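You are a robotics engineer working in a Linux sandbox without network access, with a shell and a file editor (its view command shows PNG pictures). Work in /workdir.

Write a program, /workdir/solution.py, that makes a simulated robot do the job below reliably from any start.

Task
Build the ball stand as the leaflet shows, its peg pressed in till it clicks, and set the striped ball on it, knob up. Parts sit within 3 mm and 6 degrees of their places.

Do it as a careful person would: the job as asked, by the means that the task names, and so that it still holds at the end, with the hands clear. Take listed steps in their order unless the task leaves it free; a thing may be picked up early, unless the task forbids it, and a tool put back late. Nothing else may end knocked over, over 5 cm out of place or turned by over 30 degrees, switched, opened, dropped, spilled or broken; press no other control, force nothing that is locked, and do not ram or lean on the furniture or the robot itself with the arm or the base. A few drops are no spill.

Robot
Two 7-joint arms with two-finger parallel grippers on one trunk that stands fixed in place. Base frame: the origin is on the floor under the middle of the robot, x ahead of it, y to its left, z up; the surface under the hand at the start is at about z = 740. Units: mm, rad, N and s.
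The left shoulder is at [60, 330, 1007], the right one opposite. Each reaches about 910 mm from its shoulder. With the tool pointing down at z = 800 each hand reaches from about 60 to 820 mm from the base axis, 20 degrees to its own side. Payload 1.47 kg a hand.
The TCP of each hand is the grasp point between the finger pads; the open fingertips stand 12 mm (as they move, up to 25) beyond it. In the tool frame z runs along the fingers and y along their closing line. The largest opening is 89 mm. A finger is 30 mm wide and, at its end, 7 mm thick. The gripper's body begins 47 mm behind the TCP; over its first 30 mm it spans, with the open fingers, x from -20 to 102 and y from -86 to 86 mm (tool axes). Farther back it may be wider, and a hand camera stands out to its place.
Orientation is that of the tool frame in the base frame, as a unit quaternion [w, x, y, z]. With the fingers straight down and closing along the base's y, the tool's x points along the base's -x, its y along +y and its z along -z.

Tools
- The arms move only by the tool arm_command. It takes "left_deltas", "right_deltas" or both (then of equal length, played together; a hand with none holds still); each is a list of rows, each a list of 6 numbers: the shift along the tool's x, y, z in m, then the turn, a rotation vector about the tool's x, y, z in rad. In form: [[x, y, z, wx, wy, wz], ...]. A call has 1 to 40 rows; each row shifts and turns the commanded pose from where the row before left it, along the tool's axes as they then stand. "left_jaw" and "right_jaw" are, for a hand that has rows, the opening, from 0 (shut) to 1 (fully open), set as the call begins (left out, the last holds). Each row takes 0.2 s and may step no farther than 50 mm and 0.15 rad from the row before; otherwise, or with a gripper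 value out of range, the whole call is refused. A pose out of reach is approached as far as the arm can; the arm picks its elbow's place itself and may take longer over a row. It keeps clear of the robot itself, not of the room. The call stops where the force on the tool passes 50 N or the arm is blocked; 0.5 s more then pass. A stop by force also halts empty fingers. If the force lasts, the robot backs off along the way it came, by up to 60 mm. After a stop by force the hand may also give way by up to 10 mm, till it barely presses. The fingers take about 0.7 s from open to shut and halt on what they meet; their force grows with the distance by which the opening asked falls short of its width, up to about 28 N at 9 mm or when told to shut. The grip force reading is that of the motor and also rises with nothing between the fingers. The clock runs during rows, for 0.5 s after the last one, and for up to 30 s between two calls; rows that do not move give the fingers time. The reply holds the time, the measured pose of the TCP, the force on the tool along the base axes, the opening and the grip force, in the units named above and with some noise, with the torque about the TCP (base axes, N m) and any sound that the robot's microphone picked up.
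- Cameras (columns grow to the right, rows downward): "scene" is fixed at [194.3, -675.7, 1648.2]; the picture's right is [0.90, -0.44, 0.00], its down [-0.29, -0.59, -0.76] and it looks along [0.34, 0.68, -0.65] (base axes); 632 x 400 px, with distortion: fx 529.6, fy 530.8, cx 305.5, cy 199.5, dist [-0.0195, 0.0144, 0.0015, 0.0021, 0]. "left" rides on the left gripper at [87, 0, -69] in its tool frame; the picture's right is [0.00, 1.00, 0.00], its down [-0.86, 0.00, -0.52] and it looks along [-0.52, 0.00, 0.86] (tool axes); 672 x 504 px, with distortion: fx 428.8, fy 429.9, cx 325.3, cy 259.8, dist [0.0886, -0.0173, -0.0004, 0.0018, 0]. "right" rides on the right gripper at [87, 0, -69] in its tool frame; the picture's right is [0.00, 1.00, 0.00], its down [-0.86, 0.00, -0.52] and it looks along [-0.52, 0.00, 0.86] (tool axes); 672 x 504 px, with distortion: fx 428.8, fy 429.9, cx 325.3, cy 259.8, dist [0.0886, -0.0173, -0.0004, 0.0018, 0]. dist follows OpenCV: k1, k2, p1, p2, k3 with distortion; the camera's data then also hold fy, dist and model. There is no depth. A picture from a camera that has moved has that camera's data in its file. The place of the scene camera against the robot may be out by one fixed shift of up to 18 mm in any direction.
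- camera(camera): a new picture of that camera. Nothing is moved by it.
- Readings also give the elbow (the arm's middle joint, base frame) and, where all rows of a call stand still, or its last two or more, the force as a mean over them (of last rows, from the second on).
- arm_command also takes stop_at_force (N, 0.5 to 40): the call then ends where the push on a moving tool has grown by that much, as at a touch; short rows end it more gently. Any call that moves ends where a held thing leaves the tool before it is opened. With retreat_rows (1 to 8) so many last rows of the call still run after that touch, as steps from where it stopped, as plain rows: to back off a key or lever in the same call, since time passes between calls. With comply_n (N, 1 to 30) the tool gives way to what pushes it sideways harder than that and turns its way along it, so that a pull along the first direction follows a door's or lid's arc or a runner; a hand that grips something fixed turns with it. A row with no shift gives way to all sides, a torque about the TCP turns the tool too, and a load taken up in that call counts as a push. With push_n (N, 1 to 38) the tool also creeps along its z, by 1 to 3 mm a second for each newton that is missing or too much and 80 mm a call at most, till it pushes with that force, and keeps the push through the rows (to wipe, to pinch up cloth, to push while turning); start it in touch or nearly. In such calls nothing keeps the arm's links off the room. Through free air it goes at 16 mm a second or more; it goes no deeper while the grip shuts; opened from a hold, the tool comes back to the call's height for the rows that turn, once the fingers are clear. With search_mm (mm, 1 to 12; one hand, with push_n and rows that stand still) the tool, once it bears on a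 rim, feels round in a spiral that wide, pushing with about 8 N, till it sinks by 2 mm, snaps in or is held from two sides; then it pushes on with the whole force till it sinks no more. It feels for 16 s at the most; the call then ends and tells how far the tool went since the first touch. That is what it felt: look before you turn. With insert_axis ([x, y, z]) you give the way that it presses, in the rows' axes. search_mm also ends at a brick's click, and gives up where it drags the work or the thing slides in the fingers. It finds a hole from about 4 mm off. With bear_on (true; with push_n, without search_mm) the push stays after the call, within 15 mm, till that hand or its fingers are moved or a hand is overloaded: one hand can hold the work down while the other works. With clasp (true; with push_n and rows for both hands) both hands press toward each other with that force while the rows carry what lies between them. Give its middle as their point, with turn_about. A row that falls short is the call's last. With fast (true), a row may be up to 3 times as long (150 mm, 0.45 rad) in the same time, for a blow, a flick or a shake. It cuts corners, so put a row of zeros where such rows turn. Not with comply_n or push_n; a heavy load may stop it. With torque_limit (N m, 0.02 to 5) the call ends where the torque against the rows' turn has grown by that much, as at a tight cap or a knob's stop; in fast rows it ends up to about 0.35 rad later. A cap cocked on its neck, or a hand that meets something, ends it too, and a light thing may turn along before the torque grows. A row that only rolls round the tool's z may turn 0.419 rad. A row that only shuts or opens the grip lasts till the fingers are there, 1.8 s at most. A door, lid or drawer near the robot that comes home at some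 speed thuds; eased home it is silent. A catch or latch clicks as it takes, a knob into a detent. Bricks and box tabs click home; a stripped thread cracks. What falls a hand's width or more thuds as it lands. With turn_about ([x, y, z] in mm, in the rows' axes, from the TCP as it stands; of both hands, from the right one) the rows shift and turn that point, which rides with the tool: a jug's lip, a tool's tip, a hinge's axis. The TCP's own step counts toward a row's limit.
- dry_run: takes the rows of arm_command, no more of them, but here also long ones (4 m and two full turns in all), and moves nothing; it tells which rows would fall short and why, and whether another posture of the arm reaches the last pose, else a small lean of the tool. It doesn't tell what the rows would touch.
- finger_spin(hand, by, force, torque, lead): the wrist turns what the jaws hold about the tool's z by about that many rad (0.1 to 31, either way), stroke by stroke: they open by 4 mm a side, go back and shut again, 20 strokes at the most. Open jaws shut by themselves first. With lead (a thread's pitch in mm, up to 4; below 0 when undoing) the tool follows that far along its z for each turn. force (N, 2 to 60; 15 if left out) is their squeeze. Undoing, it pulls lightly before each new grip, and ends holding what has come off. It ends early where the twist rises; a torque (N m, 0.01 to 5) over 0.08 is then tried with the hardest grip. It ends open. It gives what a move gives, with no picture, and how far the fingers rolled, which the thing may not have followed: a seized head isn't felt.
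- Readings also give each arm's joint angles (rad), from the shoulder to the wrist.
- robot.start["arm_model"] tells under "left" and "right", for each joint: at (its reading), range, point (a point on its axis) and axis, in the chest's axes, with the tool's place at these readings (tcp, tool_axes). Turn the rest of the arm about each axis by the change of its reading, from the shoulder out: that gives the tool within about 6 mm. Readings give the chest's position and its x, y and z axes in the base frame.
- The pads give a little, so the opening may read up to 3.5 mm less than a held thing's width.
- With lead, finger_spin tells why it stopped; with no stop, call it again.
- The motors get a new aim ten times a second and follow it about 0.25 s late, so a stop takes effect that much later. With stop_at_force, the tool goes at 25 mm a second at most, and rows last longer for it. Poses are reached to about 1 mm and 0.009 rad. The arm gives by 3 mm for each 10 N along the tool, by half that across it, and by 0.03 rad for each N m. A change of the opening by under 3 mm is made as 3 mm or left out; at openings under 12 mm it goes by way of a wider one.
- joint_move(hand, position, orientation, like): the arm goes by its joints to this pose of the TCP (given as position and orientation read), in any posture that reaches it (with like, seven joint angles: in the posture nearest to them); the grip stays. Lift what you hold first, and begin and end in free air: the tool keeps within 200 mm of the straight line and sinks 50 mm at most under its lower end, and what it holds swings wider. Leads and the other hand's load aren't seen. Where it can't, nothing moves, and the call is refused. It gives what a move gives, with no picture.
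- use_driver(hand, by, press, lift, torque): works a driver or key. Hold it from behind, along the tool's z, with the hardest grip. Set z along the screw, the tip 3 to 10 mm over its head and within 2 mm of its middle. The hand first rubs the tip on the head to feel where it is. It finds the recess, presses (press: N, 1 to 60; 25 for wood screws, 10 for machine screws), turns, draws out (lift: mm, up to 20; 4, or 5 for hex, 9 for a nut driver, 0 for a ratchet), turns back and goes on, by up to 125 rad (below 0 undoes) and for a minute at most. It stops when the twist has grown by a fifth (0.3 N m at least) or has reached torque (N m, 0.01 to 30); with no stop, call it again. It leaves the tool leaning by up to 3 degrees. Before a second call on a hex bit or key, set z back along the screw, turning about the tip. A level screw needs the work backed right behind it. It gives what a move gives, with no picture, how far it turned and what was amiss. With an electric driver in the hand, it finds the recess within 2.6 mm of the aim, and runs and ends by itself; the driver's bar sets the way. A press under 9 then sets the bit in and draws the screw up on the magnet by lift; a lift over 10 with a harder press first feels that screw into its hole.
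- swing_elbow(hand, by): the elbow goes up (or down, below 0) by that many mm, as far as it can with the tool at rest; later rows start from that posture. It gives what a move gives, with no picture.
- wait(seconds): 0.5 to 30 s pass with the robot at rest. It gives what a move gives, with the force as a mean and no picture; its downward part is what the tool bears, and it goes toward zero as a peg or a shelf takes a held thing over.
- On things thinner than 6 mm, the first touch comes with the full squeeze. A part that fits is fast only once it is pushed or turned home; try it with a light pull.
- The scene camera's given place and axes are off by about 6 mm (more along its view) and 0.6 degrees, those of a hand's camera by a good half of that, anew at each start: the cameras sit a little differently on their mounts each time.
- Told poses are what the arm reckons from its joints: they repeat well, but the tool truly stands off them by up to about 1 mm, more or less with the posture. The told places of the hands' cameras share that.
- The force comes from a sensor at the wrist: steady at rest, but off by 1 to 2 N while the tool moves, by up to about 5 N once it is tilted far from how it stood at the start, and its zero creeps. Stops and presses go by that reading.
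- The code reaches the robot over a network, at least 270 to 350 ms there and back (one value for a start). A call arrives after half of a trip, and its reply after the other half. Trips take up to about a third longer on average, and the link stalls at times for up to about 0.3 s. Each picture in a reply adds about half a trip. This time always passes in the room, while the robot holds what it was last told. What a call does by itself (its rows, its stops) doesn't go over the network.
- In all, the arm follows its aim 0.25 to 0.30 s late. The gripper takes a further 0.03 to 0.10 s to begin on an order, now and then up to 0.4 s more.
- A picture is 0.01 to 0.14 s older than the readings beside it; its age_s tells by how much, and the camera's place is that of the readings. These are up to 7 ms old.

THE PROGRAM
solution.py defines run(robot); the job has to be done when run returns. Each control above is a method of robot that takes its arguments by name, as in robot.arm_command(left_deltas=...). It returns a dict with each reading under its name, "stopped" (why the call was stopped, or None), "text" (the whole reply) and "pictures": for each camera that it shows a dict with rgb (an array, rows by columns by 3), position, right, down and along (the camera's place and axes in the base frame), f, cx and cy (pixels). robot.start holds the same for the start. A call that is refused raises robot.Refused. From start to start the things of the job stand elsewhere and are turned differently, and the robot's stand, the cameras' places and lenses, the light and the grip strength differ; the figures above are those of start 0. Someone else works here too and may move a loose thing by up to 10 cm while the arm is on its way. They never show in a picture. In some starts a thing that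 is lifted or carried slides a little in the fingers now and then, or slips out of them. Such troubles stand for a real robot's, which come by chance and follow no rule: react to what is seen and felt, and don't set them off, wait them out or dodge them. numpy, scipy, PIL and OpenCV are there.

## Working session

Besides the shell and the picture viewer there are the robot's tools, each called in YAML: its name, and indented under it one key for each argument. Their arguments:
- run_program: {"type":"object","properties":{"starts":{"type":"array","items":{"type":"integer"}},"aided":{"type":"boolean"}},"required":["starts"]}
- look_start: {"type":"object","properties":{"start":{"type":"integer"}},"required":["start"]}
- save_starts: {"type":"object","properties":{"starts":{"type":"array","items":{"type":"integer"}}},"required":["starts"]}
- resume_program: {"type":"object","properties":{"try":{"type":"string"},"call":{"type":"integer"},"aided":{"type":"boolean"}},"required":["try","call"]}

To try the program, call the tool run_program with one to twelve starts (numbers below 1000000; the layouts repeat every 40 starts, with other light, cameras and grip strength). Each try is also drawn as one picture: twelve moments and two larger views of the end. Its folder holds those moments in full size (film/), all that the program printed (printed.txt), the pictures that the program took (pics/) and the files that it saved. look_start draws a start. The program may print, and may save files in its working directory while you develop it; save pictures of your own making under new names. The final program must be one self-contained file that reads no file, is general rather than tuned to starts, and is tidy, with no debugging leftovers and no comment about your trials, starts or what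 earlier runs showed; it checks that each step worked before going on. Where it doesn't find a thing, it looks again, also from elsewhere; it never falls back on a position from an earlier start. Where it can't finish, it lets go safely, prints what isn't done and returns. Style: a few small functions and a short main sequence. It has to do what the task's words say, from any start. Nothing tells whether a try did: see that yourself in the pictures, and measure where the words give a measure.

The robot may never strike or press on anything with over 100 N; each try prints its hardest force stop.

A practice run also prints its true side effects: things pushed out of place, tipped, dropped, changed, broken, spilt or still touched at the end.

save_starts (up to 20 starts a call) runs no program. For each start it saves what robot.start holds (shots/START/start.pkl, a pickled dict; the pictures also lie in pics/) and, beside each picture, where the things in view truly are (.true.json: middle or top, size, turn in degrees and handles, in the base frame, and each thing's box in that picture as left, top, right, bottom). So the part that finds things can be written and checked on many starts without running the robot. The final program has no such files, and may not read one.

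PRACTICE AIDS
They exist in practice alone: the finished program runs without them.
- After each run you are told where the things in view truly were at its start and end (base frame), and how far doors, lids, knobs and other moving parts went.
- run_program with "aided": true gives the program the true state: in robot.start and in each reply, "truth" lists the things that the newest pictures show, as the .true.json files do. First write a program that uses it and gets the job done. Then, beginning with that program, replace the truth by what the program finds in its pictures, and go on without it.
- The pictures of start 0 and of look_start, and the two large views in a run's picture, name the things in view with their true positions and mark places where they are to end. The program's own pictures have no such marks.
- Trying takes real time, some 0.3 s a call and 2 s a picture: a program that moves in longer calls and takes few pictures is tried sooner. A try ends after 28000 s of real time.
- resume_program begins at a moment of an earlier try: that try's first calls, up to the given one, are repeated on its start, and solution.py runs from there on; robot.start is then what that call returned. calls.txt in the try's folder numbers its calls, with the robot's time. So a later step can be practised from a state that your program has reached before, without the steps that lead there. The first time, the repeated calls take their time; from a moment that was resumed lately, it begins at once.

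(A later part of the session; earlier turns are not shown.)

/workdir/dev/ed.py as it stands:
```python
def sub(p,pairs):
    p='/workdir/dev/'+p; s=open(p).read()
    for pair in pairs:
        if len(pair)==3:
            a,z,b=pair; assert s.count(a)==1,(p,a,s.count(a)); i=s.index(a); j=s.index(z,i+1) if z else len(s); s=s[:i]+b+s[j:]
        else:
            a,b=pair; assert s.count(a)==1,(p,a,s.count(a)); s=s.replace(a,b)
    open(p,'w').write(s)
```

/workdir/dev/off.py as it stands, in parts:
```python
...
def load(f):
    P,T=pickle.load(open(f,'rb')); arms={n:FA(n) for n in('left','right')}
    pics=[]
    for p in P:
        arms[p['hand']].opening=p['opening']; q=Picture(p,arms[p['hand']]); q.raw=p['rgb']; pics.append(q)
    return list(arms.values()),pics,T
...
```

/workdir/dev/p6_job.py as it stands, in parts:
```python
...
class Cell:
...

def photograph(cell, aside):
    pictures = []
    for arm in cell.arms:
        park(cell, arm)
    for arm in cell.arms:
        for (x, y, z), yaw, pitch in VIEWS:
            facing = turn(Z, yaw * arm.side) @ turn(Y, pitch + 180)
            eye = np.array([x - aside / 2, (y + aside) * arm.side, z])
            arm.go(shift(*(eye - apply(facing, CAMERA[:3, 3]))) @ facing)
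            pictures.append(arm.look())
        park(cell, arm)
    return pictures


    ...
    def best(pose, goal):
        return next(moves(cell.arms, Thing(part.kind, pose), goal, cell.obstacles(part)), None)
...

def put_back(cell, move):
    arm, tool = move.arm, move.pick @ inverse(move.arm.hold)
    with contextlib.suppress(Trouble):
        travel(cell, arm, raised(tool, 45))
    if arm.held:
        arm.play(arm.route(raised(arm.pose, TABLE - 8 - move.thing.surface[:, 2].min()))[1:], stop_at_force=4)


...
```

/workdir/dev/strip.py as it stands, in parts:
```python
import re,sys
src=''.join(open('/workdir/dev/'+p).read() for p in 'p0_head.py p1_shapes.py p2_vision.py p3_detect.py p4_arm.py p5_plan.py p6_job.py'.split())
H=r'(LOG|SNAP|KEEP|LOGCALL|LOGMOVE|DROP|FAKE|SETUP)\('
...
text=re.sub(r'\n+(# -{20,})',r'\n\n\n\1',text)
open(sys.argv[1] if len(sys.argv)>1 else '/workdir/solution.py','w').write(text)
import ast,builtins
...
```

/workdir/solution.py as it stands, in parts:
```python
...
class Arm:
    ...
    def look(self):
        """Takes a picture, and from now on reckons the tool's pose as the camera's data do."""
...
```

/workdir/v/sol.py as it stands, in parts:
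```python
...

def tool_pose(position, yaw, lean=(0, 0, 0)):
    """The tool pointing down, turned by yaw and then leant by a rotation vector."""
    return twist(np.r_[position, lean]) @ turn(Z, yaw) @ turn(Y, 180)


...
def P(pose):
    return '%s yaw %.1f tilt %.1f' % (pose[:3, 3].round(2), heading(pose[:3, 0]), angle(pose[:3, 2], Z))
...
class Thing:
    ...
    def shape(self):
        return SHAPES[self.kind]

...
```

```bash
cd /workdir/dev; python strip.py; cd /workdir; python -c "import solution" && grep -n "LOG\|SNAP\|truth\|open(\|pickle\|start [0-9]\|debug" solution.py; grep -n "#" solution.py | grep -v "# ---" | cut -c1-170; sed -n '/^def track/,/^def take_aim/p' solution.py; sed -n '/^def options/,/^def plan/p;/^def advance/,$p' solution.py; rm -rf __pycache__; df -h /workdir | tail -1
```

```text
undefined set()
unused set() set()
big calibrate 27
big moves 28
1481 lines
113:BEVEL = 0.7  # radius of the rounded edges
220:NECK = 54.0  # from the stand's middle to a post
247:# The ways in which each kind of thing can lie on the table, the upright one first.
249:ON_END = shift(-12, 0, 76) @ turn(Y, 90)  # how a fallen rail is stood up on its way to being righted
313:CAMERA = shift(86.8, 0, -69.5) @ turn(Y, -31.13) @ turn(Z, 90)  # in the tool frame
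452:# How far a thing may be off, along (mm) and about (rad) three axes.
546:# What stands on the table, in the order in which it is sought, each thing hiding its pixels from the later ones.
551:# What a thing's outline from above leaves open, so that its edges have to tell.
705:        # The camera's design place holds unless its data differ from it by more than the readings' error.
759:        # The arm lands in small steps, so only a part of a small miss is made good by the next move.
828:    pose: np.ndarray  # of the tool, in the thing's frame
831:    seats: bool  # whether the part can be fitted to the stand in this grasp
837:# Where each kind can be pinched, the best first: a frame with y along the closing line, the width, how far the
838:# fingertips may pass that point, and a cost.
851:SLACK = 16  # how much wider than a thing the fingers are opened round it
852:HOVER = 80  # how far the tool stands back for a look
914:    poses: list  # any of which will do
915:    base: list = ()  # the things that will carry the part, if not the table
916:    entry: float = 0  # how far above its place the part first meets them
926:    pick: np.ndarray  # poses of the thing
976:        self.stand = []  # the parts that sit in their places
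977:        self.site = None  # where the stand is built
978:        self.shifted = []  # the things that were put down short of the stand, once for each time
1011:# The left camera's places, with the tool's yaw and pitch; the right one's are their mirror images.
1094:PEG_TRAVEL = 9  # from where the peg first sticks to its click
1241:PADS = shift(z=15)  # where things are pinched, in the tool frame
1242:NUDGES = [(0, 0), (0, 0), (-1, 0), (1, 0), (0, 0.8), (0, -0.8), (-2, 0), (2, 0)]  # along the tool's x and y, try by try
1436:        cell.things.remove(move.thing)  # it has to be found anew
def track(cell, group, picture, leeway, reaches=(12, 6, 3, 2), least=0.3, frame=None):
    """Follows things in a near picture, unless it shows too little of them."""
    if edge_count(sightings(group, [picture], cell.things)) > 40:
        score = fit(group, [picture], cell.things, leeway, reaches, frame)
        if score < least:
            raise Trouble(f"the {group[0].kind} is not where it should be")


def take(cell, move):
    arm, thing, grasp = move.arm, move.thing, move.grasp
    thing.pose, leeway = move.pick, FREE if thing.kind == "ball" else ON_TABLE
    travel(cell, arm, backed(thing.pose @ grasp.pose, HOVER), opening=grasp.width + SLACK)
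    for distances in ((45,), (6, 0)):
        picture = arm.look()
        track(cell, [thing], picture, leeway, least=0.45)
        for distance in distances:
            arm.go(backed(thing.pose @ grasp.pose, distance), stop_at_force=8)
    move.pick = thing.pose
    picture = arm.look()
    track(cell, [thing], picture, leeway, (6, 3, 2))
    if apart(arm.pose, thing.pose @ grasp.pose)[0] > 4:
        raise Trouble(f"the fingers did not get round the {thing.kind}")
    arm.grip(0)
    if not grasp.holds(arm.opening):
        raise Trouble(f"the fingers did not close on the {thing.kind}")
    picture = arm.look()
    miss = untwist(inverse(arm.pose) @ thing.pose @ grasp.pose)
    thing.pose = arm.pose @ twist(miss * [1, 0, 1, 0, 1, 0]) @ inverse(grasp.pose)
    track(cell, [thing], picture, leeway if thing.kind in ("ball", "top ring") else SLIDING, (6, 3, 2), 0)
    track(cell, [thing], picture, ACROSS_PADS, (6, 3, 2), 0, arm.pose @ PADS)
    arm.held, arm.hold = thing, inverse(arm.pose) @ thing.pose
    arm.go(raised(arm.pose, 30))


def check_hold(cell, move, picture):
    """Finds how the part sits in the fingers by now: it may have sagged and swung between the pads."""
    arm, thing, start = move.arm, move.thing, move.thing.pose
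    down = -(arm.pose + move.pick @ move.grasp.pose)[2]
    frame = arm.pose @ PADS @ turn(Y, heading((down[2], down[0])))
    leeway, gain = (FREE, 0.04) if thing.kind == "top ring" else (ALONG_PADS, 0.1)
    for pitch, sag in itertools.product((0, -7, 7, -15, 15), (0, 3, 6)):
        slid = frame @ shift(z=sag) @ turn(Y, pitch) @ inverse(frame) @ start
        score = adopt(thing, slid, [picture], cell.things, leeway, frame, 0.3, gain)
        if score > 0.62:
            break
    track(cell, [thing], picture, ACROSS_PADS, (3, 2), 0, arm.pose @ PADS)
    arm.hold = inverse(arm.pose) @ thing.pose
    if score < 0.35:
        raise Trouble(f"the {thing.kind} has slid in the fingers")


def take_aim(cell, move):
def options(cell, kind, target):
    """Things and targets that would further a step, the most direct first."""
    stand = cell.stand if kind != "lower rail" else []
    parts = [part for part in cell.of(kind) if part not in stand]
    intruders = [thing for thing in lying_on(cell, Thing(kind, target.poses[0])) if thing not in [*parts, *target.base]]
    intruders = [thing for thing in intruders if thing not in stand or thing.pose[2, 3] > TABLE + 30]
    free = [part for part in parts if not intruders and not lying_on(cell, part)]
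    for part in free:
        yield part, target
    for part in free:
        for stopover in detours(cell, part, target):
            yield part, stopover
    for part in free:
        for stopover in stopovers(cell, part):
            yield part, narrowed(stopover, lambda pose: awry(kind, pose) < awry(kind, part.pose) - 20)
    for thing in intruders or [*free, *(t for part in parts for t in in_the_way(cell, part) if t not in stand)]:
        for stopover in stopovers(cell, thing) if cell.shifted.count(thing) < 3 and not lying_on(cell, thing) else []:
            yield thing, narrowed(stopover, lambda pose: np.linalg.norm((pose - thing.pose)[:3, 3]) > 50)


def plan(cell, kind, target):
def advance(cell, kind, target):
    """Makes one move that brings a part of this kind nearer to its target."""
    move, (ball,) = plan(cell, kind, target), cell.of("ball")
    if not move:
        if tilt(ball.pose) > 100:
            swing_knob(cell, ball)
        raise Trouble(f"no grasp brings the {kind} to its place as things lie")
    try:
        transfer(cell, move)
    except Trouble:
        cell.things.remove(move.thing)  # it has to be found anew
        raise
    if not move.target.final:
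        cell.shifted.append(move.thing)


def work_on(cell, kind, place, base):
    """Takes the next action toward one of the leaflet's steps; the lower rail is laid out before all others."""
    (lower,), (peg,) = cell.of("lower rail"), cell.of("peg")
    astray = cell.site is None or np.linalg.norm(lower.pose[:2, 3] - cell.site) > 25
    if not cell.stand or kind == "cross rail" and astray:
        cell.site = next(free_spots(cell, lower))
        advance(cell, "lower rail", Target([on_table(*cell.site, yaw) for yaw in (45, -45)], final=True))
    elif kind == "peg" and sits(peg, raised(place, PEG_TRAVEL), PEG_TRAVEL + 3, 15):
        press_peg(cell, peg, base[0])
    else:
        advance(cell, kind, Target([raised(place, PEG_TRAVEL * (kind == "peg"))], base, ENTRY[kind], final=True))


def give_up(cell, robot, to_do):
    with contextlib.suppress(Trouble, robot.Refused):
        for arm in cell.arms:
            park(cell, arm)
    print("Not done:", ", ".join(kind for kind, _, _ in to_do) or "the check of all the steps")


def run(robot):
    """Works through the steps. The whole table is looked over first, last, and after each setback."""
    cell, to_do, setbacks = Cell(robot), [], 0
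    for _ in range(60):
        try:
            if setbacks or not to_do:
                survey(cell)
                to_do = take_stock(cell)
            if not to_do:
                print("The stand is built and the ball sits on it.")
                return
            work_on(cell, *to_do[0])
            to_do, setbacks = take_stock(cell), 0
        except (Trouble, robot.Refused) as trouble:
            print(f"Setback: {trouble}.")
            setbacks += 1
        if setbacks > 8:
            break
    give_up(cell, robot, to_do)
/dev/vda        252G   11G   72G  13% /
```

```bash
cd /workdir/dev; python - <<'E'
from ed import sub
sub('p6_job.py',[
('def take(cell, move):\n','def take(cell, move):\n    """Closes in on the thing by sight, grips it, notes how it sits in the fingers and lifts it."""\n'),
('def put_back(cell, move):\n','def put_back(cell, move):\n    """Sets the held thing down gently where it was taken from."""\n'),
('def photograph(cell, aside):\n','def photograph(cell, aside):\n    """Pictures of the whole table from both hands\' cameras, with the views shifted aside by so much."""\n'),
('def plan(cell, kind, target):\n','def plan(cell, kind, target):\n    """The first of the options that an arm can carry out, or None."""\n'),
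])
sub('strip.py',[("open(sys.argv[1] if","""text=re.sub(r'( +)picture = arm\\.look\\(\\)\\n\\1(track\\(cell, [^\\n]*?), picture, ([^\\n]*)\\n(?!\\1track)', r'\\1\\2, arm.look(), \\3\\n', text)
open(sys.argv[1] if""")])
E
cp /workdir/solution.py /tmp/a.py; python strip.py; diff /tmp/a.py /workdir/solution.py; cp /workdir/solution.py /workdir/dev/final_v1.py
```

```text
undefined set()
unused set() set()
big calibrate 27
big moves 28
1480 lines
1017a1018
>     """Pictures of the whole table from both hands' cameras, with the views shifted aside by so much."""
1231a1233
>     """The first of the options that an arm can carry out, or None."""
1253a1256
>     """Closes in on the thing by sight, grips it, notes how it sits in the fingers and lifts it."""
1258,1259c1261
<         picture = arm.look()
<         track(cell, [thing], picture, leeway, least=0.45)
---
>         track(cell, [thing], arm.look(), leeway, least=0.45)
1263,1264c1265
<     picture = arm.look()
<     track(cell, [thing], picture, leeway, (6, 3, 2))
---
>     track(cell, [thing], arm.look(), leeway, (6, 3, 2))
1334a1336
>     """Sets the held thing down gently where it was taken from."""
1379,1380c1381
<     picture = arm.look()
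<     track(cell, [*cell.stand, peg], picture, ON_TABLE)
---
>     track(cell, [*cell.stand, peg], arm.look(), ON_TABLE)
1386,1387c1387
<     picture = arm.look()
<     track(cell, [*cell.stand, peg], picture, ON_TABLE)
---
>     track(cell, [*cell.stand, peg], arm.look(), ON_TABLE)
1416,1417c1416
<         picture = arm.look()
<         track(cell, [ball], picture, FREE)
---
>         track(cell, [ball], arm.look(), FREE)
```

run_program:
  starts: [100,103,106,109,113,114,117,122,127,128,133,136]

```text
start 100: the program ran to its end; ended at 1123 s after 474 calls; force stops 0; side effects: none; picture: runs/024_start100/film.png
truly, at the start (base frame, mm): lower rail middle [592.0, 87.0, 752.0], turned -151.0 degrees; cross rail middle [675.0, 358.0, 752.0], turned -57.0 degrees; slotted post middle [435.0, 71.0, 782.0], turned -37.0 degrees; slotted post middle [559.0, 239.0, 782.0], turned -101.0 degrees; slotted post middle [685.0, 184.0, 782.0], turned -97.0 degrees; slotted post middle [547.0, 201.0, 782.0], turned 1.0 degrees; top ring middle [777.0, -188.0, 745.0], turned -41.0 degrees; striped ball middle [643.0, -99.0, 801.0], turned -163.0 degrees; locking peg middle [538.0, -33.0, 748.0], turned -152.0 degrees; peg block middle [525.0, -155.0, 752.0], turned -90.0 degrees; cork ring middle [575.0, -315.0, 747.0], turned -90.0 degrees
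truly, at the end (base frame, mm): lower rail middle [381.0, -72.0, 752.0], turned 45.0 degrees; cross rail middle [381.0, -72.0, 752.0], turned -45.0 degrees; slotted post middle [418.0, -110.0, 782.0], turned -45.0 degrees; top ring middle [381.0, -72.0, 819.0], turned -46.0 degrees; peg block middle [525.0, -155.0, 752.0], turned -90.0 degrees
Setback: row 1 steps farther than a row can; nothing moved.
Setback: the post slipped out of the fingers.
Setback: the ball is not where it should be.
The stand is built and the ball sits on it.

start 103: the program ran to its end; ended at 737 s after 339 calls; force stops 0; side effects: none; picture: runs/024_start103/film.png
truly, at the start (base frame, mm): lower rail middle [532.0, 63.0, 752.0], turned -6.0 degrees; cross rail middle [745.0, 270.0, 752.0], turned 106.0 degrees; slotted post middle [512.0, 234.0, 782.0], turned -23.0 degrees; slotted post middle [687.0, 322.0, 782.0], turned -90.0 degrees; slotted post middle [683.0, 179.0, 782.0], turned -71.0 degrees; slotted post middle [674.0, 243.0, 782.0], turned 3.0 degrees; top ring middle [700.0, -135.0, 745.0], turned -96.0 degrees; striped ball middle [736.0, -146.0, 811.0], turned -110.0 degrees; locking peg middle [579.0, -12.0, 748.0], turned 5.0 degrees; peg block middle [525.0, -105.0, 752.0], turned -90.0 degrees; cork ring middle [575.0, -265.0, 747.0], turned -90.0 degrees; leaflet middle [906.0, 150.0, 873.0], turned -85.0 degrees
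truly, at the end (base frame, mm): lower rail middle [414.0, 40.0, 752.0], turned 44.0 degrees; cross rail middle [414.0, 40.0, 752.0], turned 134.0 degrees; slotted post middle [375.0, 2.0, 782.0], turned -135.0 degrees; slotted post middle [452.0, 78.0, 782.0], turned 44.0 degrees; slotted post middle [376.0, 79.0, 782.0], turned -45.0 degrees; slotted post middle [451.0, 2.0, 782.0], turned -45.0 degrees; top ring middle [414.0, 41.0, 819.0], turned -45.0 degrees; striped ball middle [414.0, 41.0, 869.0], turned -94.0 degrees; cork ring middle [575.0, -265.0, 747.0], turned -90.0 degrees
The stand is built and the ball sits on it.

start 106: the program ran to its end; ended at 1318 s after 555 calls; force stops 0; side effects: none; picture: runs/024_start106/film.png
truly, at the start (base frame, mm): lower rail middle [555.0, 59.0, 752.0], turned 87.0 degrees; cross rail middle [455.0, 85.0, 752.0], turned -87.0 degrees; slotted post middle [599.0, 170.0, 782.0], turned 23.0 degrees; slotted post middle [458.0, 234.0, 782.0], turned -84.0 degrees; slotted post middle [582.0, 222.0, 782.0], turned -96.0 degrees; slotted post middle [581.0, 294.0, 782.0], turned 34.0 degrees; top ring middle [744.0, -64.0, 745.0], turned -178.0 degrees; striped ball middle [597.0, -283.0, 809.0], turned -61.0 degrees; locking peg middle [624.0, -448.0, 748.0], turned 20.0 degrees; peg block middle [525.0, -155.0, 752.0], turned -90.0 degrees; cork ring middle [597.0, -283.0, 747.0], turned -61.0 degrees; leaflet middle [779.0, 244.0, 873.0], turned -96.0 degrees
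truly, at the end (base frame, mm): lower rail middle [386.0, -269.0, 752.0], turned 134.0 degrees; cross rail middle [386.0, -269.0, 752.0], turned -136.0 degrees; slotted post middle [423.0, -308.0, 782.0], turned -46.0 degrees; slotted post middle [347.0, -307.0, 782.0], turned -136.0 degrees; slotted post middle [347.0, -230.0, 782.0], turned -46.0 degrees; slotted post middle [425.0, -231.0, 782.0], turned 44.0 degrees; top ring middle [386.0, -269.0, 819.0], turned -135.0 degrees; striped ball middle [386.0, -269.0, 869.0], turned -61.0 degrees; peg block middle [525.0, -155.0, 752.0], turned -90.0 degrees
Setback: the lower rail slipped out of the fingers.
Setback: the post slipped out of the fingers.
Setback: the post slipped out of the fingers.
The stand is built and the ball sits on it.

start 109: the program ran to its end; ended at 829 s after 363 calls; force stops 0; side effects: none; picture: runs/024_start109/film.png
truly, at the start (base frame, mm): lower rail middle [701.0, -49.0, 752.0], turned 171.0 degrees; cross rail middle [444.0, 83.0, 752.0], turned 31.0 degrees; slotted post middle [524.0, 184.0, 782.0], turned -29.0 degrees; slotted post middle [547.0, 242.0, 782.0], turned -52.0 degrees; slotted post middle [542.0, 109.0, 782.0], turned -78.0 degrees; slotted post middle [598.0, 175.0, 782.0], turned 3.0 degrees; top ring middle [733.0, -186.0, 745.0], turned 108.0 degrees; striped ball middle [388.0, -259.0, 801.0], turned 86.0 degrees; locking peg middle [647.0, 37.0, 748.0], turned 10.0 degrees; peg block middle [525.0, -155.0, 752.0], turned -90.0 degrees; cork ring middle [575.0, -315.0, 747.0], turned -90.0 degrees
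truly, at the end (base frame, mm): lower rail middle [383.0, 254.0, 752.0], turned -135.0 degrees; cross rail middle [383.0, 254.0, 752.0], turned 134.0 degrees; slotted post middle [421.0, 293.0, 782.0], turned 45.0 degrees; slotted post middle [345.0, 293.0, 782.0], turned -46.0 degrees; slotted post middle [421.0, 216.0, 782.0], turned -46.0 degrees; top ring middle [384.0, 254.0, 819.0], turned 135.0 degrees; striped ball middle [384.0, 254.0, 869.0], turned 146.0 degrees; cork ring middle [575.0, -315.0, 747.0], turned -90.0 degrees; peg block middle [525.0, -155.0, 752.0], turned -90.0 degrees
Setback: the peg is not where it should be.
The stand is built and the ball sits on it.

start 113: the program ran to its end; ended at 784 s after 351 calls; force stops 0; side effects: none; picture: runs/024_start113/film.png
truly, at the start (base frame, mm): lower rail middle [653.0, 64.0, 752.0], turned -43.0 degrees; cross rail middle [476.0, 103.0, 752.0], turned -57.0 degrees; slotted post middle [627.0, 157.0, 782.0], turned -26.0 degrees; slotted post middle [489.0, 286.0, 782.0], turned -100.0 degrees; slotted post middle [682.0, 205.0, 782.0], turned -84.0 degrees; slotted post middle [639.0, 347.0, 782.0], turned 26.0 degrees; top ring middle [784.0, -108.0, 745.0], turned 21.0 degrees; striped ball middle [737.0, -297.0, 781.0], turned 104.0 degrees; locking peg middle [506.0, -86.0, 748.0], turned -27.0 degrees; peg block middle [575.0, -105.0, 752.0], turned -90.0 degrees; cork ring middle [625.0, -265.0, 747.0], turned -90.0 degrees
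truly, at the end (base frame, mm): lower rail middle [384.0, -187.0, 752.0], turned -134.0 degrees; cross rail middle [384.0, -187.0, 752.0], turned -44.0 degrees; slotted post middle [423.0, -224.0, 782.0], turned -44.0 degrees; slotted post middle [346.0, -149.0, 782.0], turned 136.0 degrees; slotted post middle [347.0, -226.0, 782.0], turned -134.0 degrees; slotted post middle [422.0, -148.0, 782.0], turned -133.0 degrees; top ring middle [385.0, -187.0, 819.0], turned -44.0 degrees; striped ball middle [385.0, -187.0, 869.0], turned 56.0 degrees; cork ring middle [625.0, -265.0, 747.0], turned -90.0 degrees
The stand is built and the ball sits on it.

start 114: the program ran to its end; ended at 692 s after 318 calls; force stops 0; side effects: none; picture: runs/024_start114/film.png
truly, at the start (base frame, mm): lower rail middle [633.0, -176.0, 752.0], turned -90.0 degrees; cross rail middle [738.0, -42.0, 752.0], turned -24.0 degrees; slotted post middle [645.0, 49.0, 782.0], turned -27.0 degrees; slotted post middle [631.0, 124.0, 782.0], turned -59.0 degrees; slotted post middle [698.0, 118.0, 782.0], turned -122.0 degrees; slotted post middle [712.0, 231.0, 782.0], turned 9.0 degrees; top ring middle [483.0, 29.0, 745.0], turned -37.0 degrees; striped ball middle [580.0, -121.0, 785.0], turned -153.0 degrees; locking peg middle [480.0, -229.0, 748.0], turned 152.0 degrees; peg block middle [575.0, -205.0, 752.0], turned -90.0 degrees; cork ring middle [625.0, -365.0, 747.0], turned -90.0 degrees
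truly, at the end (base frame, mm): lower rail middle [380.0, 223.0, 752.0], turned -44.0 degrees; cross rail middle [380.0, 223.0, 752.0], turned 46.0 degrees; slotted post middle [342.0, 184.0, 782.0], turned 46.0 degrees; slotted post middle [418.0, 261.0, 782.0], turned 46.0 degrees; slotted post middle [419.0, 184.0, 782.0], turned 136.0 degrees; slotted post middle [341.0, 260.0, 782.0], turned -44.0 degrees; top ring middle [381.0, 223.0, 819.0], turned 45.0 degrees; striped ball middle [381.0, 223.0, 869.0], turned 30.0 degrees; locking peg middle [380.0, 223.0, 762.0], turned 47.0 degrees; cork ring middle [625.0, -365.0, 747.0], turned -90.0 degrees; peg block middle [575.0, -205.0, 752.0], turned -90.0 degrees
The stand is built and the ball sits on it.

start 117: the program ran to its end; ended at 702 s after 316 calls; force stops 0; side effects: none; picture: runs/024_start117/film.png
truly, at the start (base frame, mm): lower rail middle [447.0, 87.0, 752.0], turned -141.0 degrees; cross rail middle [576.0, 80.0, 752.0], turned 98.0 degrees; slotted post middle [471.0, 238.0, 782.0], turned -12.0 degrees; slotted post middle [546.0, 287.0, 782.0], turned -100.0 degrees; slotted post middle [589.0, 221.0, 782.0], turned -98.0 degrees; slotted post middle [629.0, 242.0, 782.0], turned 21.0 degrees; top ring middle [706.0, -169.0, 745.0], turned -49.0 degrees; striped ball middle [653.0, -155.0, 811.0], turned 164.0 degrees; locking peg middle [660.0, 16.0, 748.0], turned -178.0 degrees; peg block middle [525.0, -105.0, 752.0], turned -90.0 degrees; cork ring middle [575.0, -265.0, 747.0], turned -90.0 degrees
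truly, at the end (base frame, mm): lower rail middle [411.0, 41.0, 752.0], turned -135.0 degrees; cross rail middle [412.0, 41.0, 752.0], turned 135.0 degrees; slotted post middle [373.0, 80.0, 782.0], turned 135.0 degrees; slotted post middle [449.0, 80.0, 782.0], turned 45.0 degrees; slotted post middle [450.0, 3.0, 782.0], turned -45.0 degrees; top ring middle [412.0, 42.0, 819.0], turned -45.0 degrees; striped ball middle [412.0, 42.0, 869.0], turned -166.0 degrees
The stand is built and the ball sits on it.

start 122: the program ran to its end; ended at 693 s after 323 calls; force stops 0; side effects: none; picture: runs/024_start122/film.png
truly, at the start (base frame, mm): lower rail middle [561.0, -73.0, 752.0], turned -92.0 degrees; cross rail middle [445.0, -89.0, 752.0], turned -5.0 degrees; slotted post middle [475.0, -24.0, 782.0], turned 1.0 degrees; slotted post middle [539.0, 34.0, 782.0], turned -113.0 degrees; slotted post middle [657.0, 107.0, 782.0], turned -101.0 degrees; slotted post middle [619.0, 35.0, 782.0], turned -38.0 degrees; top ring middle [811.0, -189.0, 745.0], turned -157.0 degrees; striped ball middle [809.0, -183.0, 799.0], turned -52.0 degrees; locking peg middle [422.0, -159.0, 748.0], turned -15.0 degrees; peg block middle [525.0, -255.0, 752.0], turned -90.0 degrees; cork ring middle [575.0, -415.0, 747.0], turned -90.0 degrees
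truly, at the end (base frame, mm): lower rail middle [401.0, 118.0, 752.0], turned 45.0 degrees; cross rail middle [401.0, 118.0, 752.0], turned -45.0 degrees; slotted post middle [363.0, 156.0, 782.0], turned -45.0 degrees; slotted post middle [439.0, 157.0, 782.0], turned 45.0 degrees; slotted post middle [439.0, 79.0, 782.0], turned -44.0 degrees; slotted post middle [363.0, 80.0, 782.0], turned 45.0 degrees; top ring middle [401.0, 119.0, 819.0], turned 135.0 degrees; striped ball middle [401.0, 119.0, 869.0], turned -54.0 degrees; cork ring middle [575.0, -415.0, 747.0], turned -90.0 degrees; peg block middle [525.0, -255.0, 752.0], turned -90.0 degrees
The stand is built and the ball sits on it.

start 127: the program ran to its end; ended at 835 s after 357 calls; force stops 0; side effects: none; picture: runs/024_start127/film.png
truly, at the start (base frame, mm): lower rail middle [603.0, 57.0, 752.0], turned -10.0 degrees; cross rail middle [470.0, 363.0, 752.0], turned 40.0 degrees; slotted post middle [545.0, 182.0, 782.0], turned -30.0 degrees; slotted post middle [573.0, 353.0, 782.0], turned -108.0 degrees; slotted post middle [559.0, 224.0, 782.0], turned -71.0 degrees; slotted post middle [626.0, 271.0, 782.0], turned -28.0 degrees; top ring middle [737.0, -161.0, 745.0], turned 108.0 degrees; striped ball middle [449.0, 80.0, 801.0], turned -103.0 degrees; locking peg middle [594.0, 123.0, 748.0], turned -163.0 degrees; peg block middle [525.0, -55.0, 752.0], turned -90.0 degrees; cork ring middle [575.0, -215.0, 747.0], turned -90.0 degrees; leaflet middle [826.0, 326.0, 873.0], turned -102.0 degrees
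truly, at the end (base frame, mm): lower rail middle [380.0, -173.0, 752.0], turned -135.0 degrees; cross rail middle [380.0, -173.0, 752.0], turned -45.0 degrees; slotted post middle [341.0, -211.0, 782.0], turned -135.0 degrees; slotted post middle [418.0, -212.0, 782.0], turned 135.0 degrees; slotted post middle [342.0, -134.0, 782.0], turned -45.0 degrees; slotted post middle [418.0, -135.0, 782.0], turned -135.0 degrees; top ring middle [380.0, -172.0, 819.0], turned 135.0 degrees
Setback: no grasp brings the ball to its place as things lie.
The stand is built and the ball sits on it.

start 128: the program ran to its end; ended at 756 s after 338 calls; force stops 0; side effects: none; picture: runs/024_start128/film.png
truly, at the start (base frame, mm): lower rail middle [650.0, 97.0, 752.0], turned -103.0 degrees; cross rail middle [488.0, 60.0, 752.0], turned -68.0 degrees; slotted post middle [571.0, 155.0, 782.0], turned -21.0 degrees; slotted post middle [543.0, 239.0, 782.0], turned -116.0 degrees; slotted post middle [636.0, 209.0, 782.0], turned -71.0 degrees; slotted post middle [530.0, 369.0, 782.0], turned -8.0 degrees; top ring middle [717.0, -127.0, 745.0], turned -99.0 degrees; striped ball middle [575.0, -215.0, 809.0], turned -90.0 degrees; locking peg middle [427.0, -223.0, 748.0], turned 78.0 degrees; peg block middle [525.0, -55.0, 752.0], turned -90.0 degrees; cork ring middle [575.0, -215.0, 747.0], turned -90.0 degrees
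truly, at the end (base frame, mm): lower rail middle [383.0, 261.0, 752.0], turned 44.0 degrees; cross rail middle [383.0, 261.0, 752.0], turned -46.0 degrees; slotted post middle [346.0, 300.0, 782.0], turned -46.0 degrees; slotted post middle [421.0, 298.0, 782.0], turned -136.0 degrees; slotted post middle [421.0, 222.0, 782.0], turned -45.0 degrees; top ring middle [383.0, 262.0, 819.0], turned -46.0 degrees; striped ball middle [383.0, 262.0, 869.0], turned 45.0 degrees; cork ring middle [575.0, -215.0, 747.0], turned -90.0 degrees
The stand is built and the ball sits on it.

start 133: the program ran to its end; ended at 855 s after 374 calls; force stops 0; side effects: none; picture: runs/024_start133/film.png
truly, at the start (base frame, mm): lower rail middle [690.0, 25.0, 752.0], turned 40.0 degrees; cross rail middle [434.0, 239.0, 752.0], turned -56.0 degrees; slotted post middle [603.0, 139.0, 782.0], turned -1.0 degrees; slotted post middle [558.0, 160.0, 782.0], turned -58.0 degrees; slotted post middle [704.0, 161.0, 782.0], turned -97.0 degrees; slotted post middle [613.0, 263.0, 782.0], turned 21.0 degrees; top ring middle [835.0, -220.0, 745.0], turned 35.0 degrees; striped ball middle [828.0, -418.0, 781.0], turned 161.0 degrees; locking peg middle [512.0, 113.0, 748.0], turned -44.0 degrees; peg block middle [525.0, -155.0, 752.0], turned -90.0 degrees; cork ring middle [575.0, -315.0, 747.0], turned -90.0 degrees
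truly, at the end (base frame, mm): lower rail middle [413.0, -11.0, 752.0], turned 45.0 degrees; cross rail middle [413.0, -12.0, 752.0], turned -45.0 degrees; slotted post middle [451.0, -50.0, 782.0], turned -45.0 degrees; slotted post middle [374.0, 26.0, 782.0], turned -45.0 degrees; slotted post middle [450.0, 27.0, 782.0], turned 45.0 degrees; top ring middle [413.0, -11.0, 819.0], turned 45.0 degrees; striped ball middle [413.0, -11.0, 869.0], turned -64.0 degrees; cork ring middle [575.0, -315.0, 747.0], turned -90.0 degrees; peg block middle [525.0, -155.0, 752.0], turned -90.0 degrees
Setback: no grasp brings the ball to its place as things lie.
The stand is built and the ball sits on it.

start 136: the program ran to its end; ended at 755 s after 342 calls; force stops 0; side effects: none; picture: runs/024_start136/film.png
truly, at the start (base frame, mm): lower rail middle [572.0, -17.0, 752.0], turned 146.0 degrees; cross rail middle [645.0, 96.0, 752.0], turned 161.0 degrees; slotted post middle [656.0, 160.0, 782.0], turned -31.0 degrees; slotted post middle [651.0, 217.0, 782.0], turned -93.0 degrees; slotted post middle [740.0, 193.0, 782.0], turned -99.0 degrees; slotted post middle [609.0, 227.0, 782.0], turned 38.0 degrees; top ring middle [873.0, -186.0, 745.0], turned 0.0 degrees; striped ball middle [741.0, -166.0, 801.0], turned 17.0 degrees; locking peg middle [542.0, -104.0, 748.0], turned -147.0 degrees; peg block middle [625.0, -155.0, 752.0], turned -90.0 degrees; cork ring middle [675.0, -315.0, 747.0], turned -90.0 degrees
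truly, at the end (base frame, mm): lower rail middle [430.0, 9.0, 752.0], turned -134.0 degrees; cross rail middle [430.0, 9.0, 752.0], turned 136.0 degrees; slotted post middle [391.0, 46.0, 782.0], turned -44.0 degrees; slotted post middle [470.0, -28.0, 782.0], turned -44.0 degrees; slotted post middle [467.0, 49.0, 782.0], turned 46.0 degrees; top ring middle [431.0, 9.0, 819.0], turned -44.0 degrees; striped ball middle [430.0, 9.0, 869.0], turned -42.0 degrees; cork ring middle [675.0, -315.0, 747.0], turned -90.0 degrees
The stand is built and the ball sits on it.
```

View /workdir/runs/024_start100/film.png

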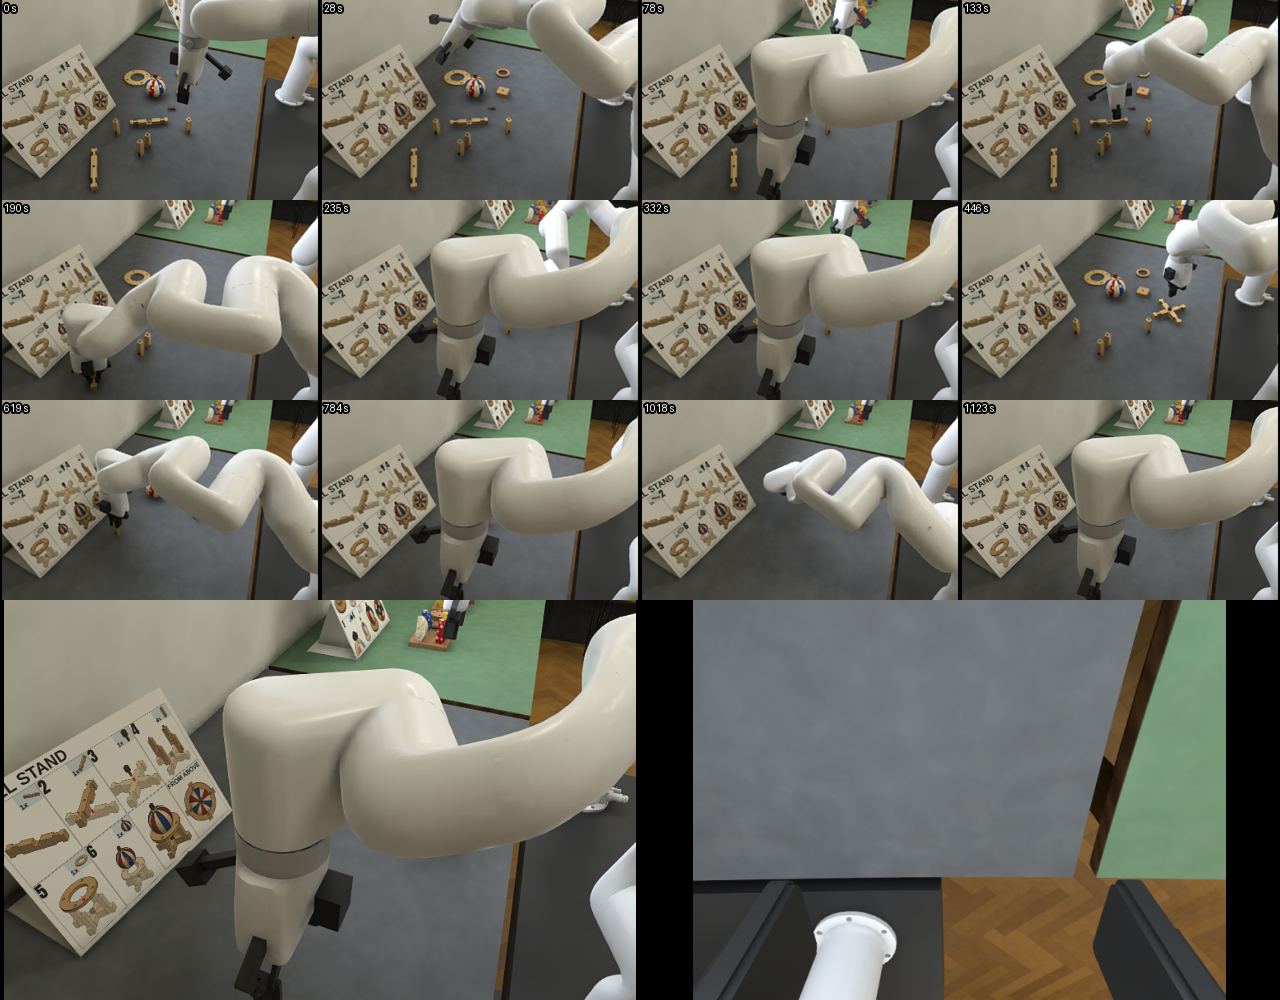

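View /workdir/runs/024_start127/film.png

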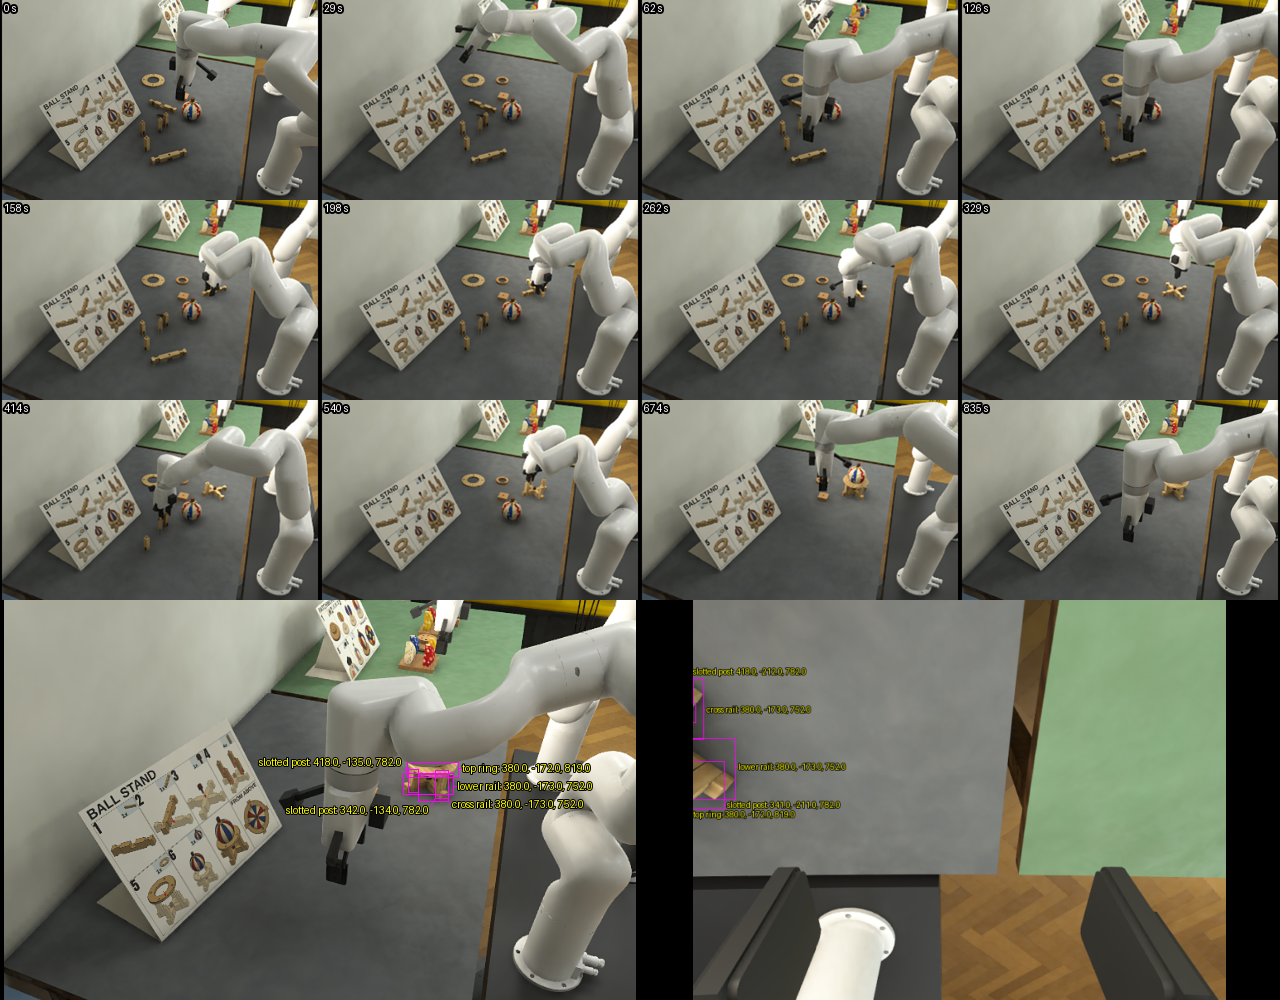

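```bash
cd /workdir/runs/024_start100; ls; ls pics | wc -l; ls pics | head -5; grep -n -i "refus" calls.txt; head -3 calls.txt; sed -n 60,130p calls.txt | tr '\n' ';'
```

```text
calls.txt
film
film.png
pics
printed.txt
solution.py
334
000_left.json
000_left.png
000_right.json
000_right.png
000_scene.json
1 6.5 s arm_command
2 8.0 s joint_move
3 14.6 s arm_command
60 161.3 s arm_command;61 161.7 s camera;62 167.3 s arm_command;63 169.3 s joint_move;64 175.4 s dry_run;65 179.1 s arm_command;66 179.4 s camera;67 182.3 s arm_command;68 182.7 s camera;69 185.7 s arm_command;70 187.1 s arm_command;71 187.4 s camera;72 190.2 s arm_command;73 190.5 s camera;74 192.3 s arm_command;75 197.9 s arm_command;76 198.3 s camera;77 201.1 s arm_command;78 201.5 s camera;79 203.5 s arm_command;80 204.8 s arm_command;81 207.9 s arm_command;82 210.0 s arm_command;83 211.6 s arm_command;84 212.0 s camera;85 216.9 s arm_command;86 218.2 s joint_move;87 223.5 s dry_run;88 228.8 s arm_command;89 229.2 s camera;90 232.0 s arm_command;91 232.3 s camera;92 235.3 s arm_command;93 236.6 s arm_command;94 237.0 s camera;95 239.6 s arm_command;96 239.9 s camera;97 241.7 s arm_command;98 244.7 s arm_command;99 245.1 s camera;100 247.0 s arm_command;101 247.3 s camera;102 249.0 s arm_command;103 250.1 s arm_command;104 253.6 s arm_command;105 256.8 s arm_command;106 258.9 s arm_command;107 260.5 s arm_command;108 264.6 s arm_command;109 271.7 s joint_move;110 273.8 s arm_command;111 274.2 s camera;112 276.7 s arm_command;113 277.1 s camera;114 279.9 s arm_command;115 280.3 s camera;116 283.2 s arm_command;117 283.6 s camera;118 286.3 s arm_command;119 286.6 s camera;120 293.1 s arm_command;121 293.4 s camera;122 296.7 s arm_command;123 297.1 s camera;124 303.4 s arm_command;125 303.7 s camera;126 308.1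 s arm_command;127 310.2 s joint_move;128 312.3 s arm_command;129 312.6 s camera;130 315.3 s arm_command;
```

```bash
cd /workdir; cat > dev/ends.py <<'E'
# usage: ends.py runprefix out.png : crop of the stand in the last survey of each run
import sys,glob,json,cv2,numpy as np
ims=[]
for d in sorted(glob.glob('/workdir/runs/%s_*'%sys.argv[1]),key=lambda d:int(d.split('start')[1])):
    fs=sorted(f for f in glob.glob(d+'/pics/*.png') if 'scene' not in f)[-16:]
    # the ball: triangulate the red stripes roughly by a vote on the plane z=860
    G=np.stack(np.meshgrid(np.arange(300,700,5.),np.arange(-400,400,5.),indexing='ij'),-1); P=np.dstack([G,np.full(G.shape[:2],865.)]); vote=0; cams=[]
    for f in fs:
        j=json.load(open(f[:-4]+'.json')); im=cv2.imread(f); R=np.array([j['right'],j['down'],j['along']]); cams.append((im,j,R))
        L=(P-j['position'])@R.T; uv=(L[...,:2]/np.maximum(L[...,2:],1)*j['f']+[j['cx'],j['cy']]).astype('float32')
        b,g,r=np.moveaxis(np.log(im+12.),-1,0); m=cv2.blur((((r-g)>0.8)|((b-r)>0.55)).astype('float32'),(61,61))
        vote=vote+cv2.remap(m,uv,None,cv2.INTER_LINEAR)
    c=P[np.unravel_index(vote.argmax(),vote.shape)]-[0,0,45]; best=[]
    for im,j,R in cams:
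        L=R@(c-j['position']); uv=L[:2]/L[2]*j['f']+[j['cx'],j['cy']]; h=int(125*j['f']/L[2])
        slant=np.hypot(*(c-j['position'])[:2])/np.linalg.norm(c-j['position'])
        if L[2]>0 and 0.7*h<uv[0]<672-0.7*h and 0.7*h<uv[1]<460-0.7*h: best.append((slant,cv2.resize(cv2.getRectSubPix(im,(2*h,2*h),(float(uv[0]),float(uv[1]))),(330,330),interpolation=cv2.INTER_CUBIC)))
    best.sort(key=lambda b:b[0]); pair=[best[-1][1],best[0][1]] if best else [np.zeros((330,330,3),'uint8')]*2
    o=np.hstack(pair); cv2.putText(o,d.split('start')[1],(5,25),0,0.9,(0,255,255),2); ims.append(o)
while len(ims)%3: ims.append(0*ims[0])
cv2.imwrite(sys.argv[2],np.vstack([np.hstack(ims[i:i+3]) for i in range(0,len(ims),3)]))
E
python dev/ends.py 024 v/m.png
```

```text
(no output)
```

View /workdir/v/m.png

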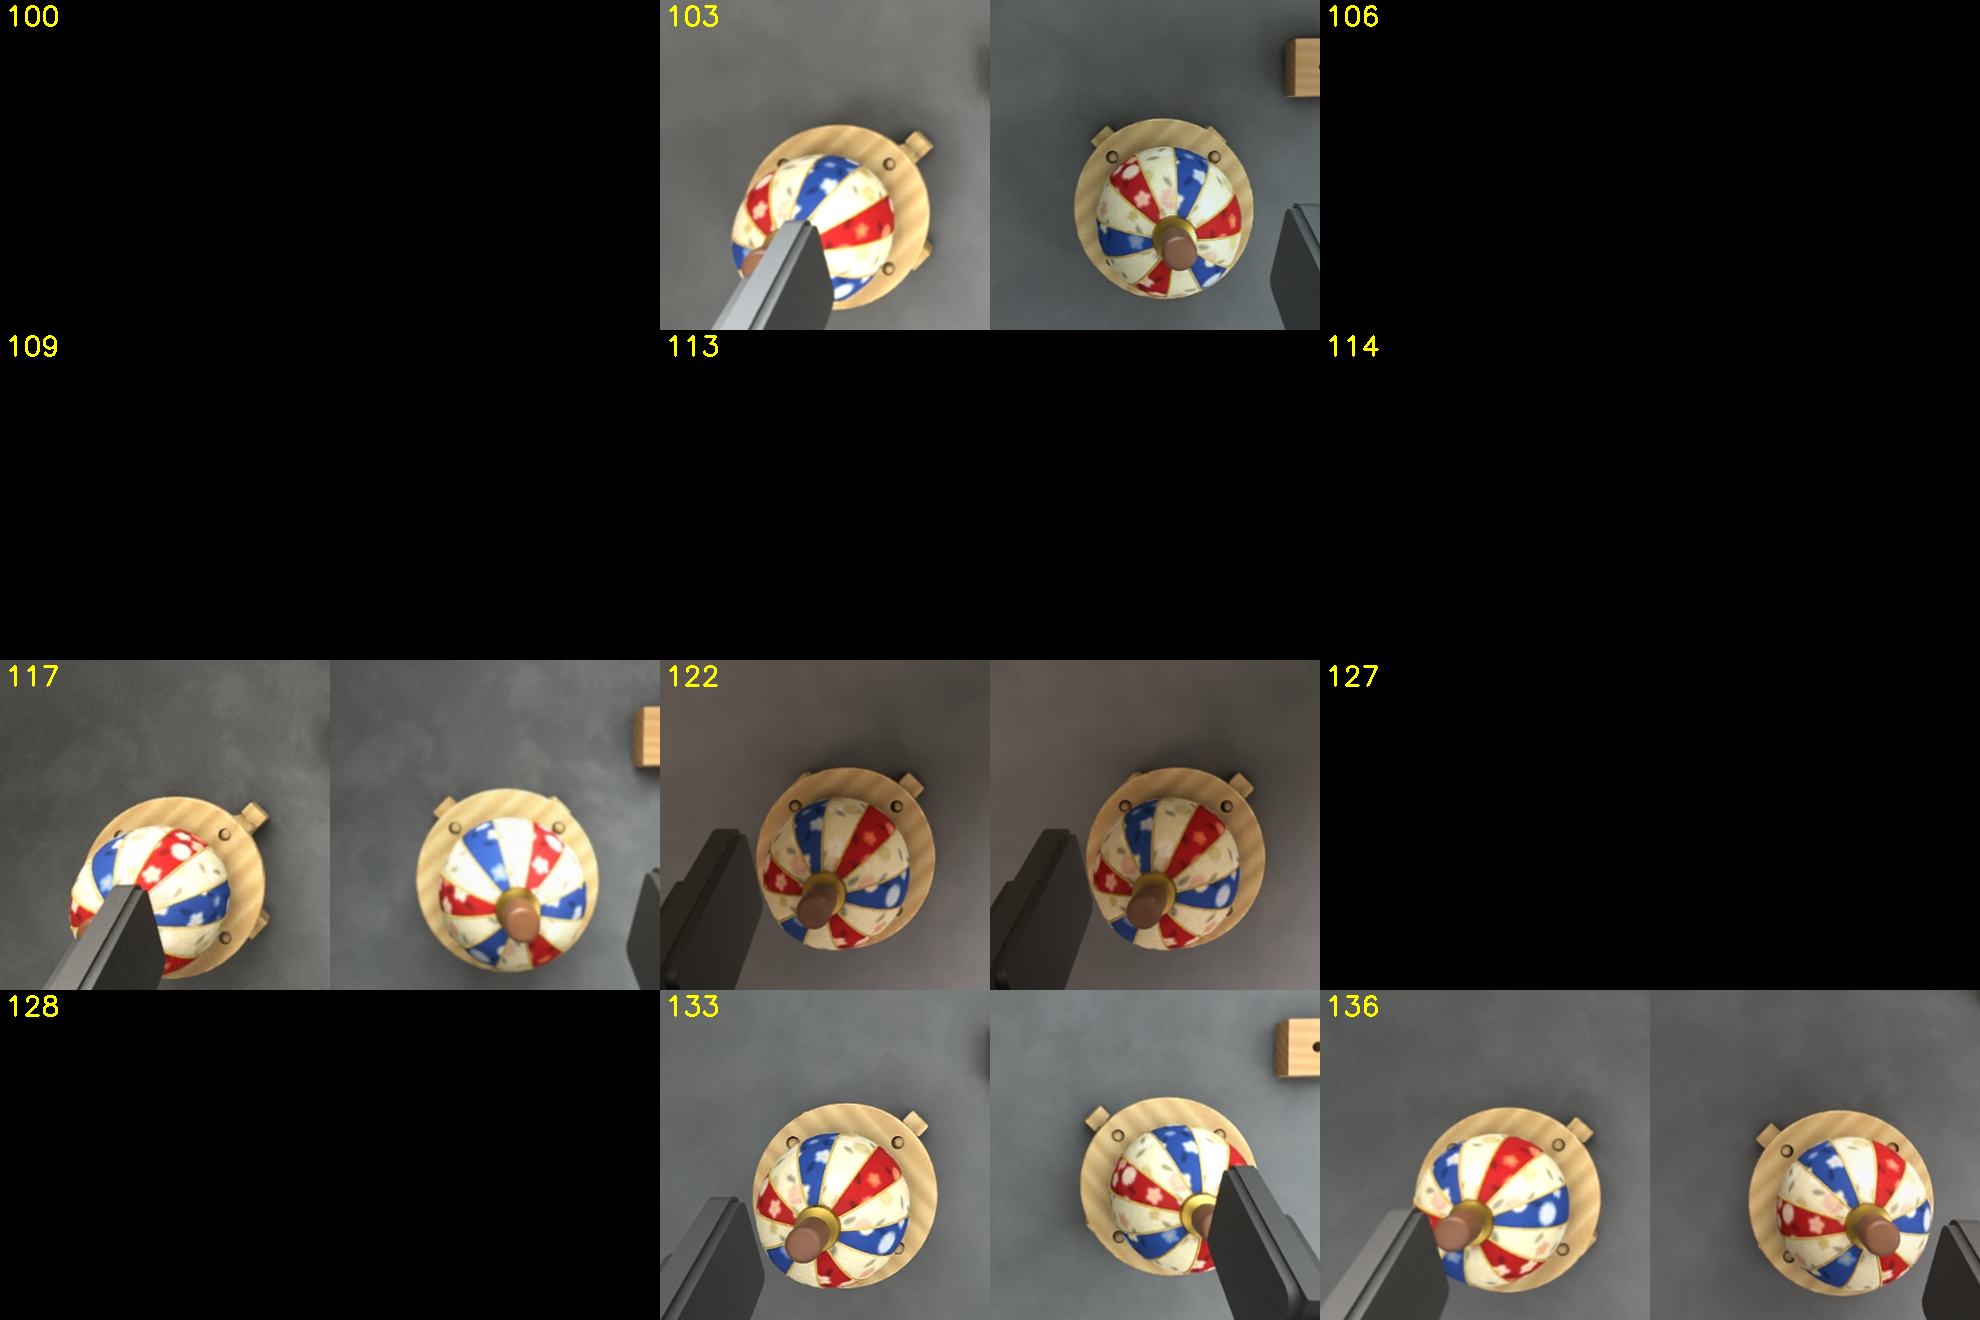

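```bash
cd /workdir; sed -i 's/if L\[2\]>0 and 0.7\*h<uv\[0\]<672-0.7\*h and 0.7\*h<uv\[1\]<460-0.7\*h: best.append((slant,/if L[2]>0 and 0<uv[0]<672 and 0<uv[1]<504: best.append((-min(uv[0],672-uv[0],uv[1],504-uv[1])\/h,/; s/pair=\[best\[-1\]\[1\],best\[0\]\[1\]\]/pair=[best[0][1],best[min(1,len(best)-1)][1]]/' dev/ends.py; python dev/ends.py 024 v/m.png
```

```text
(no output)
```

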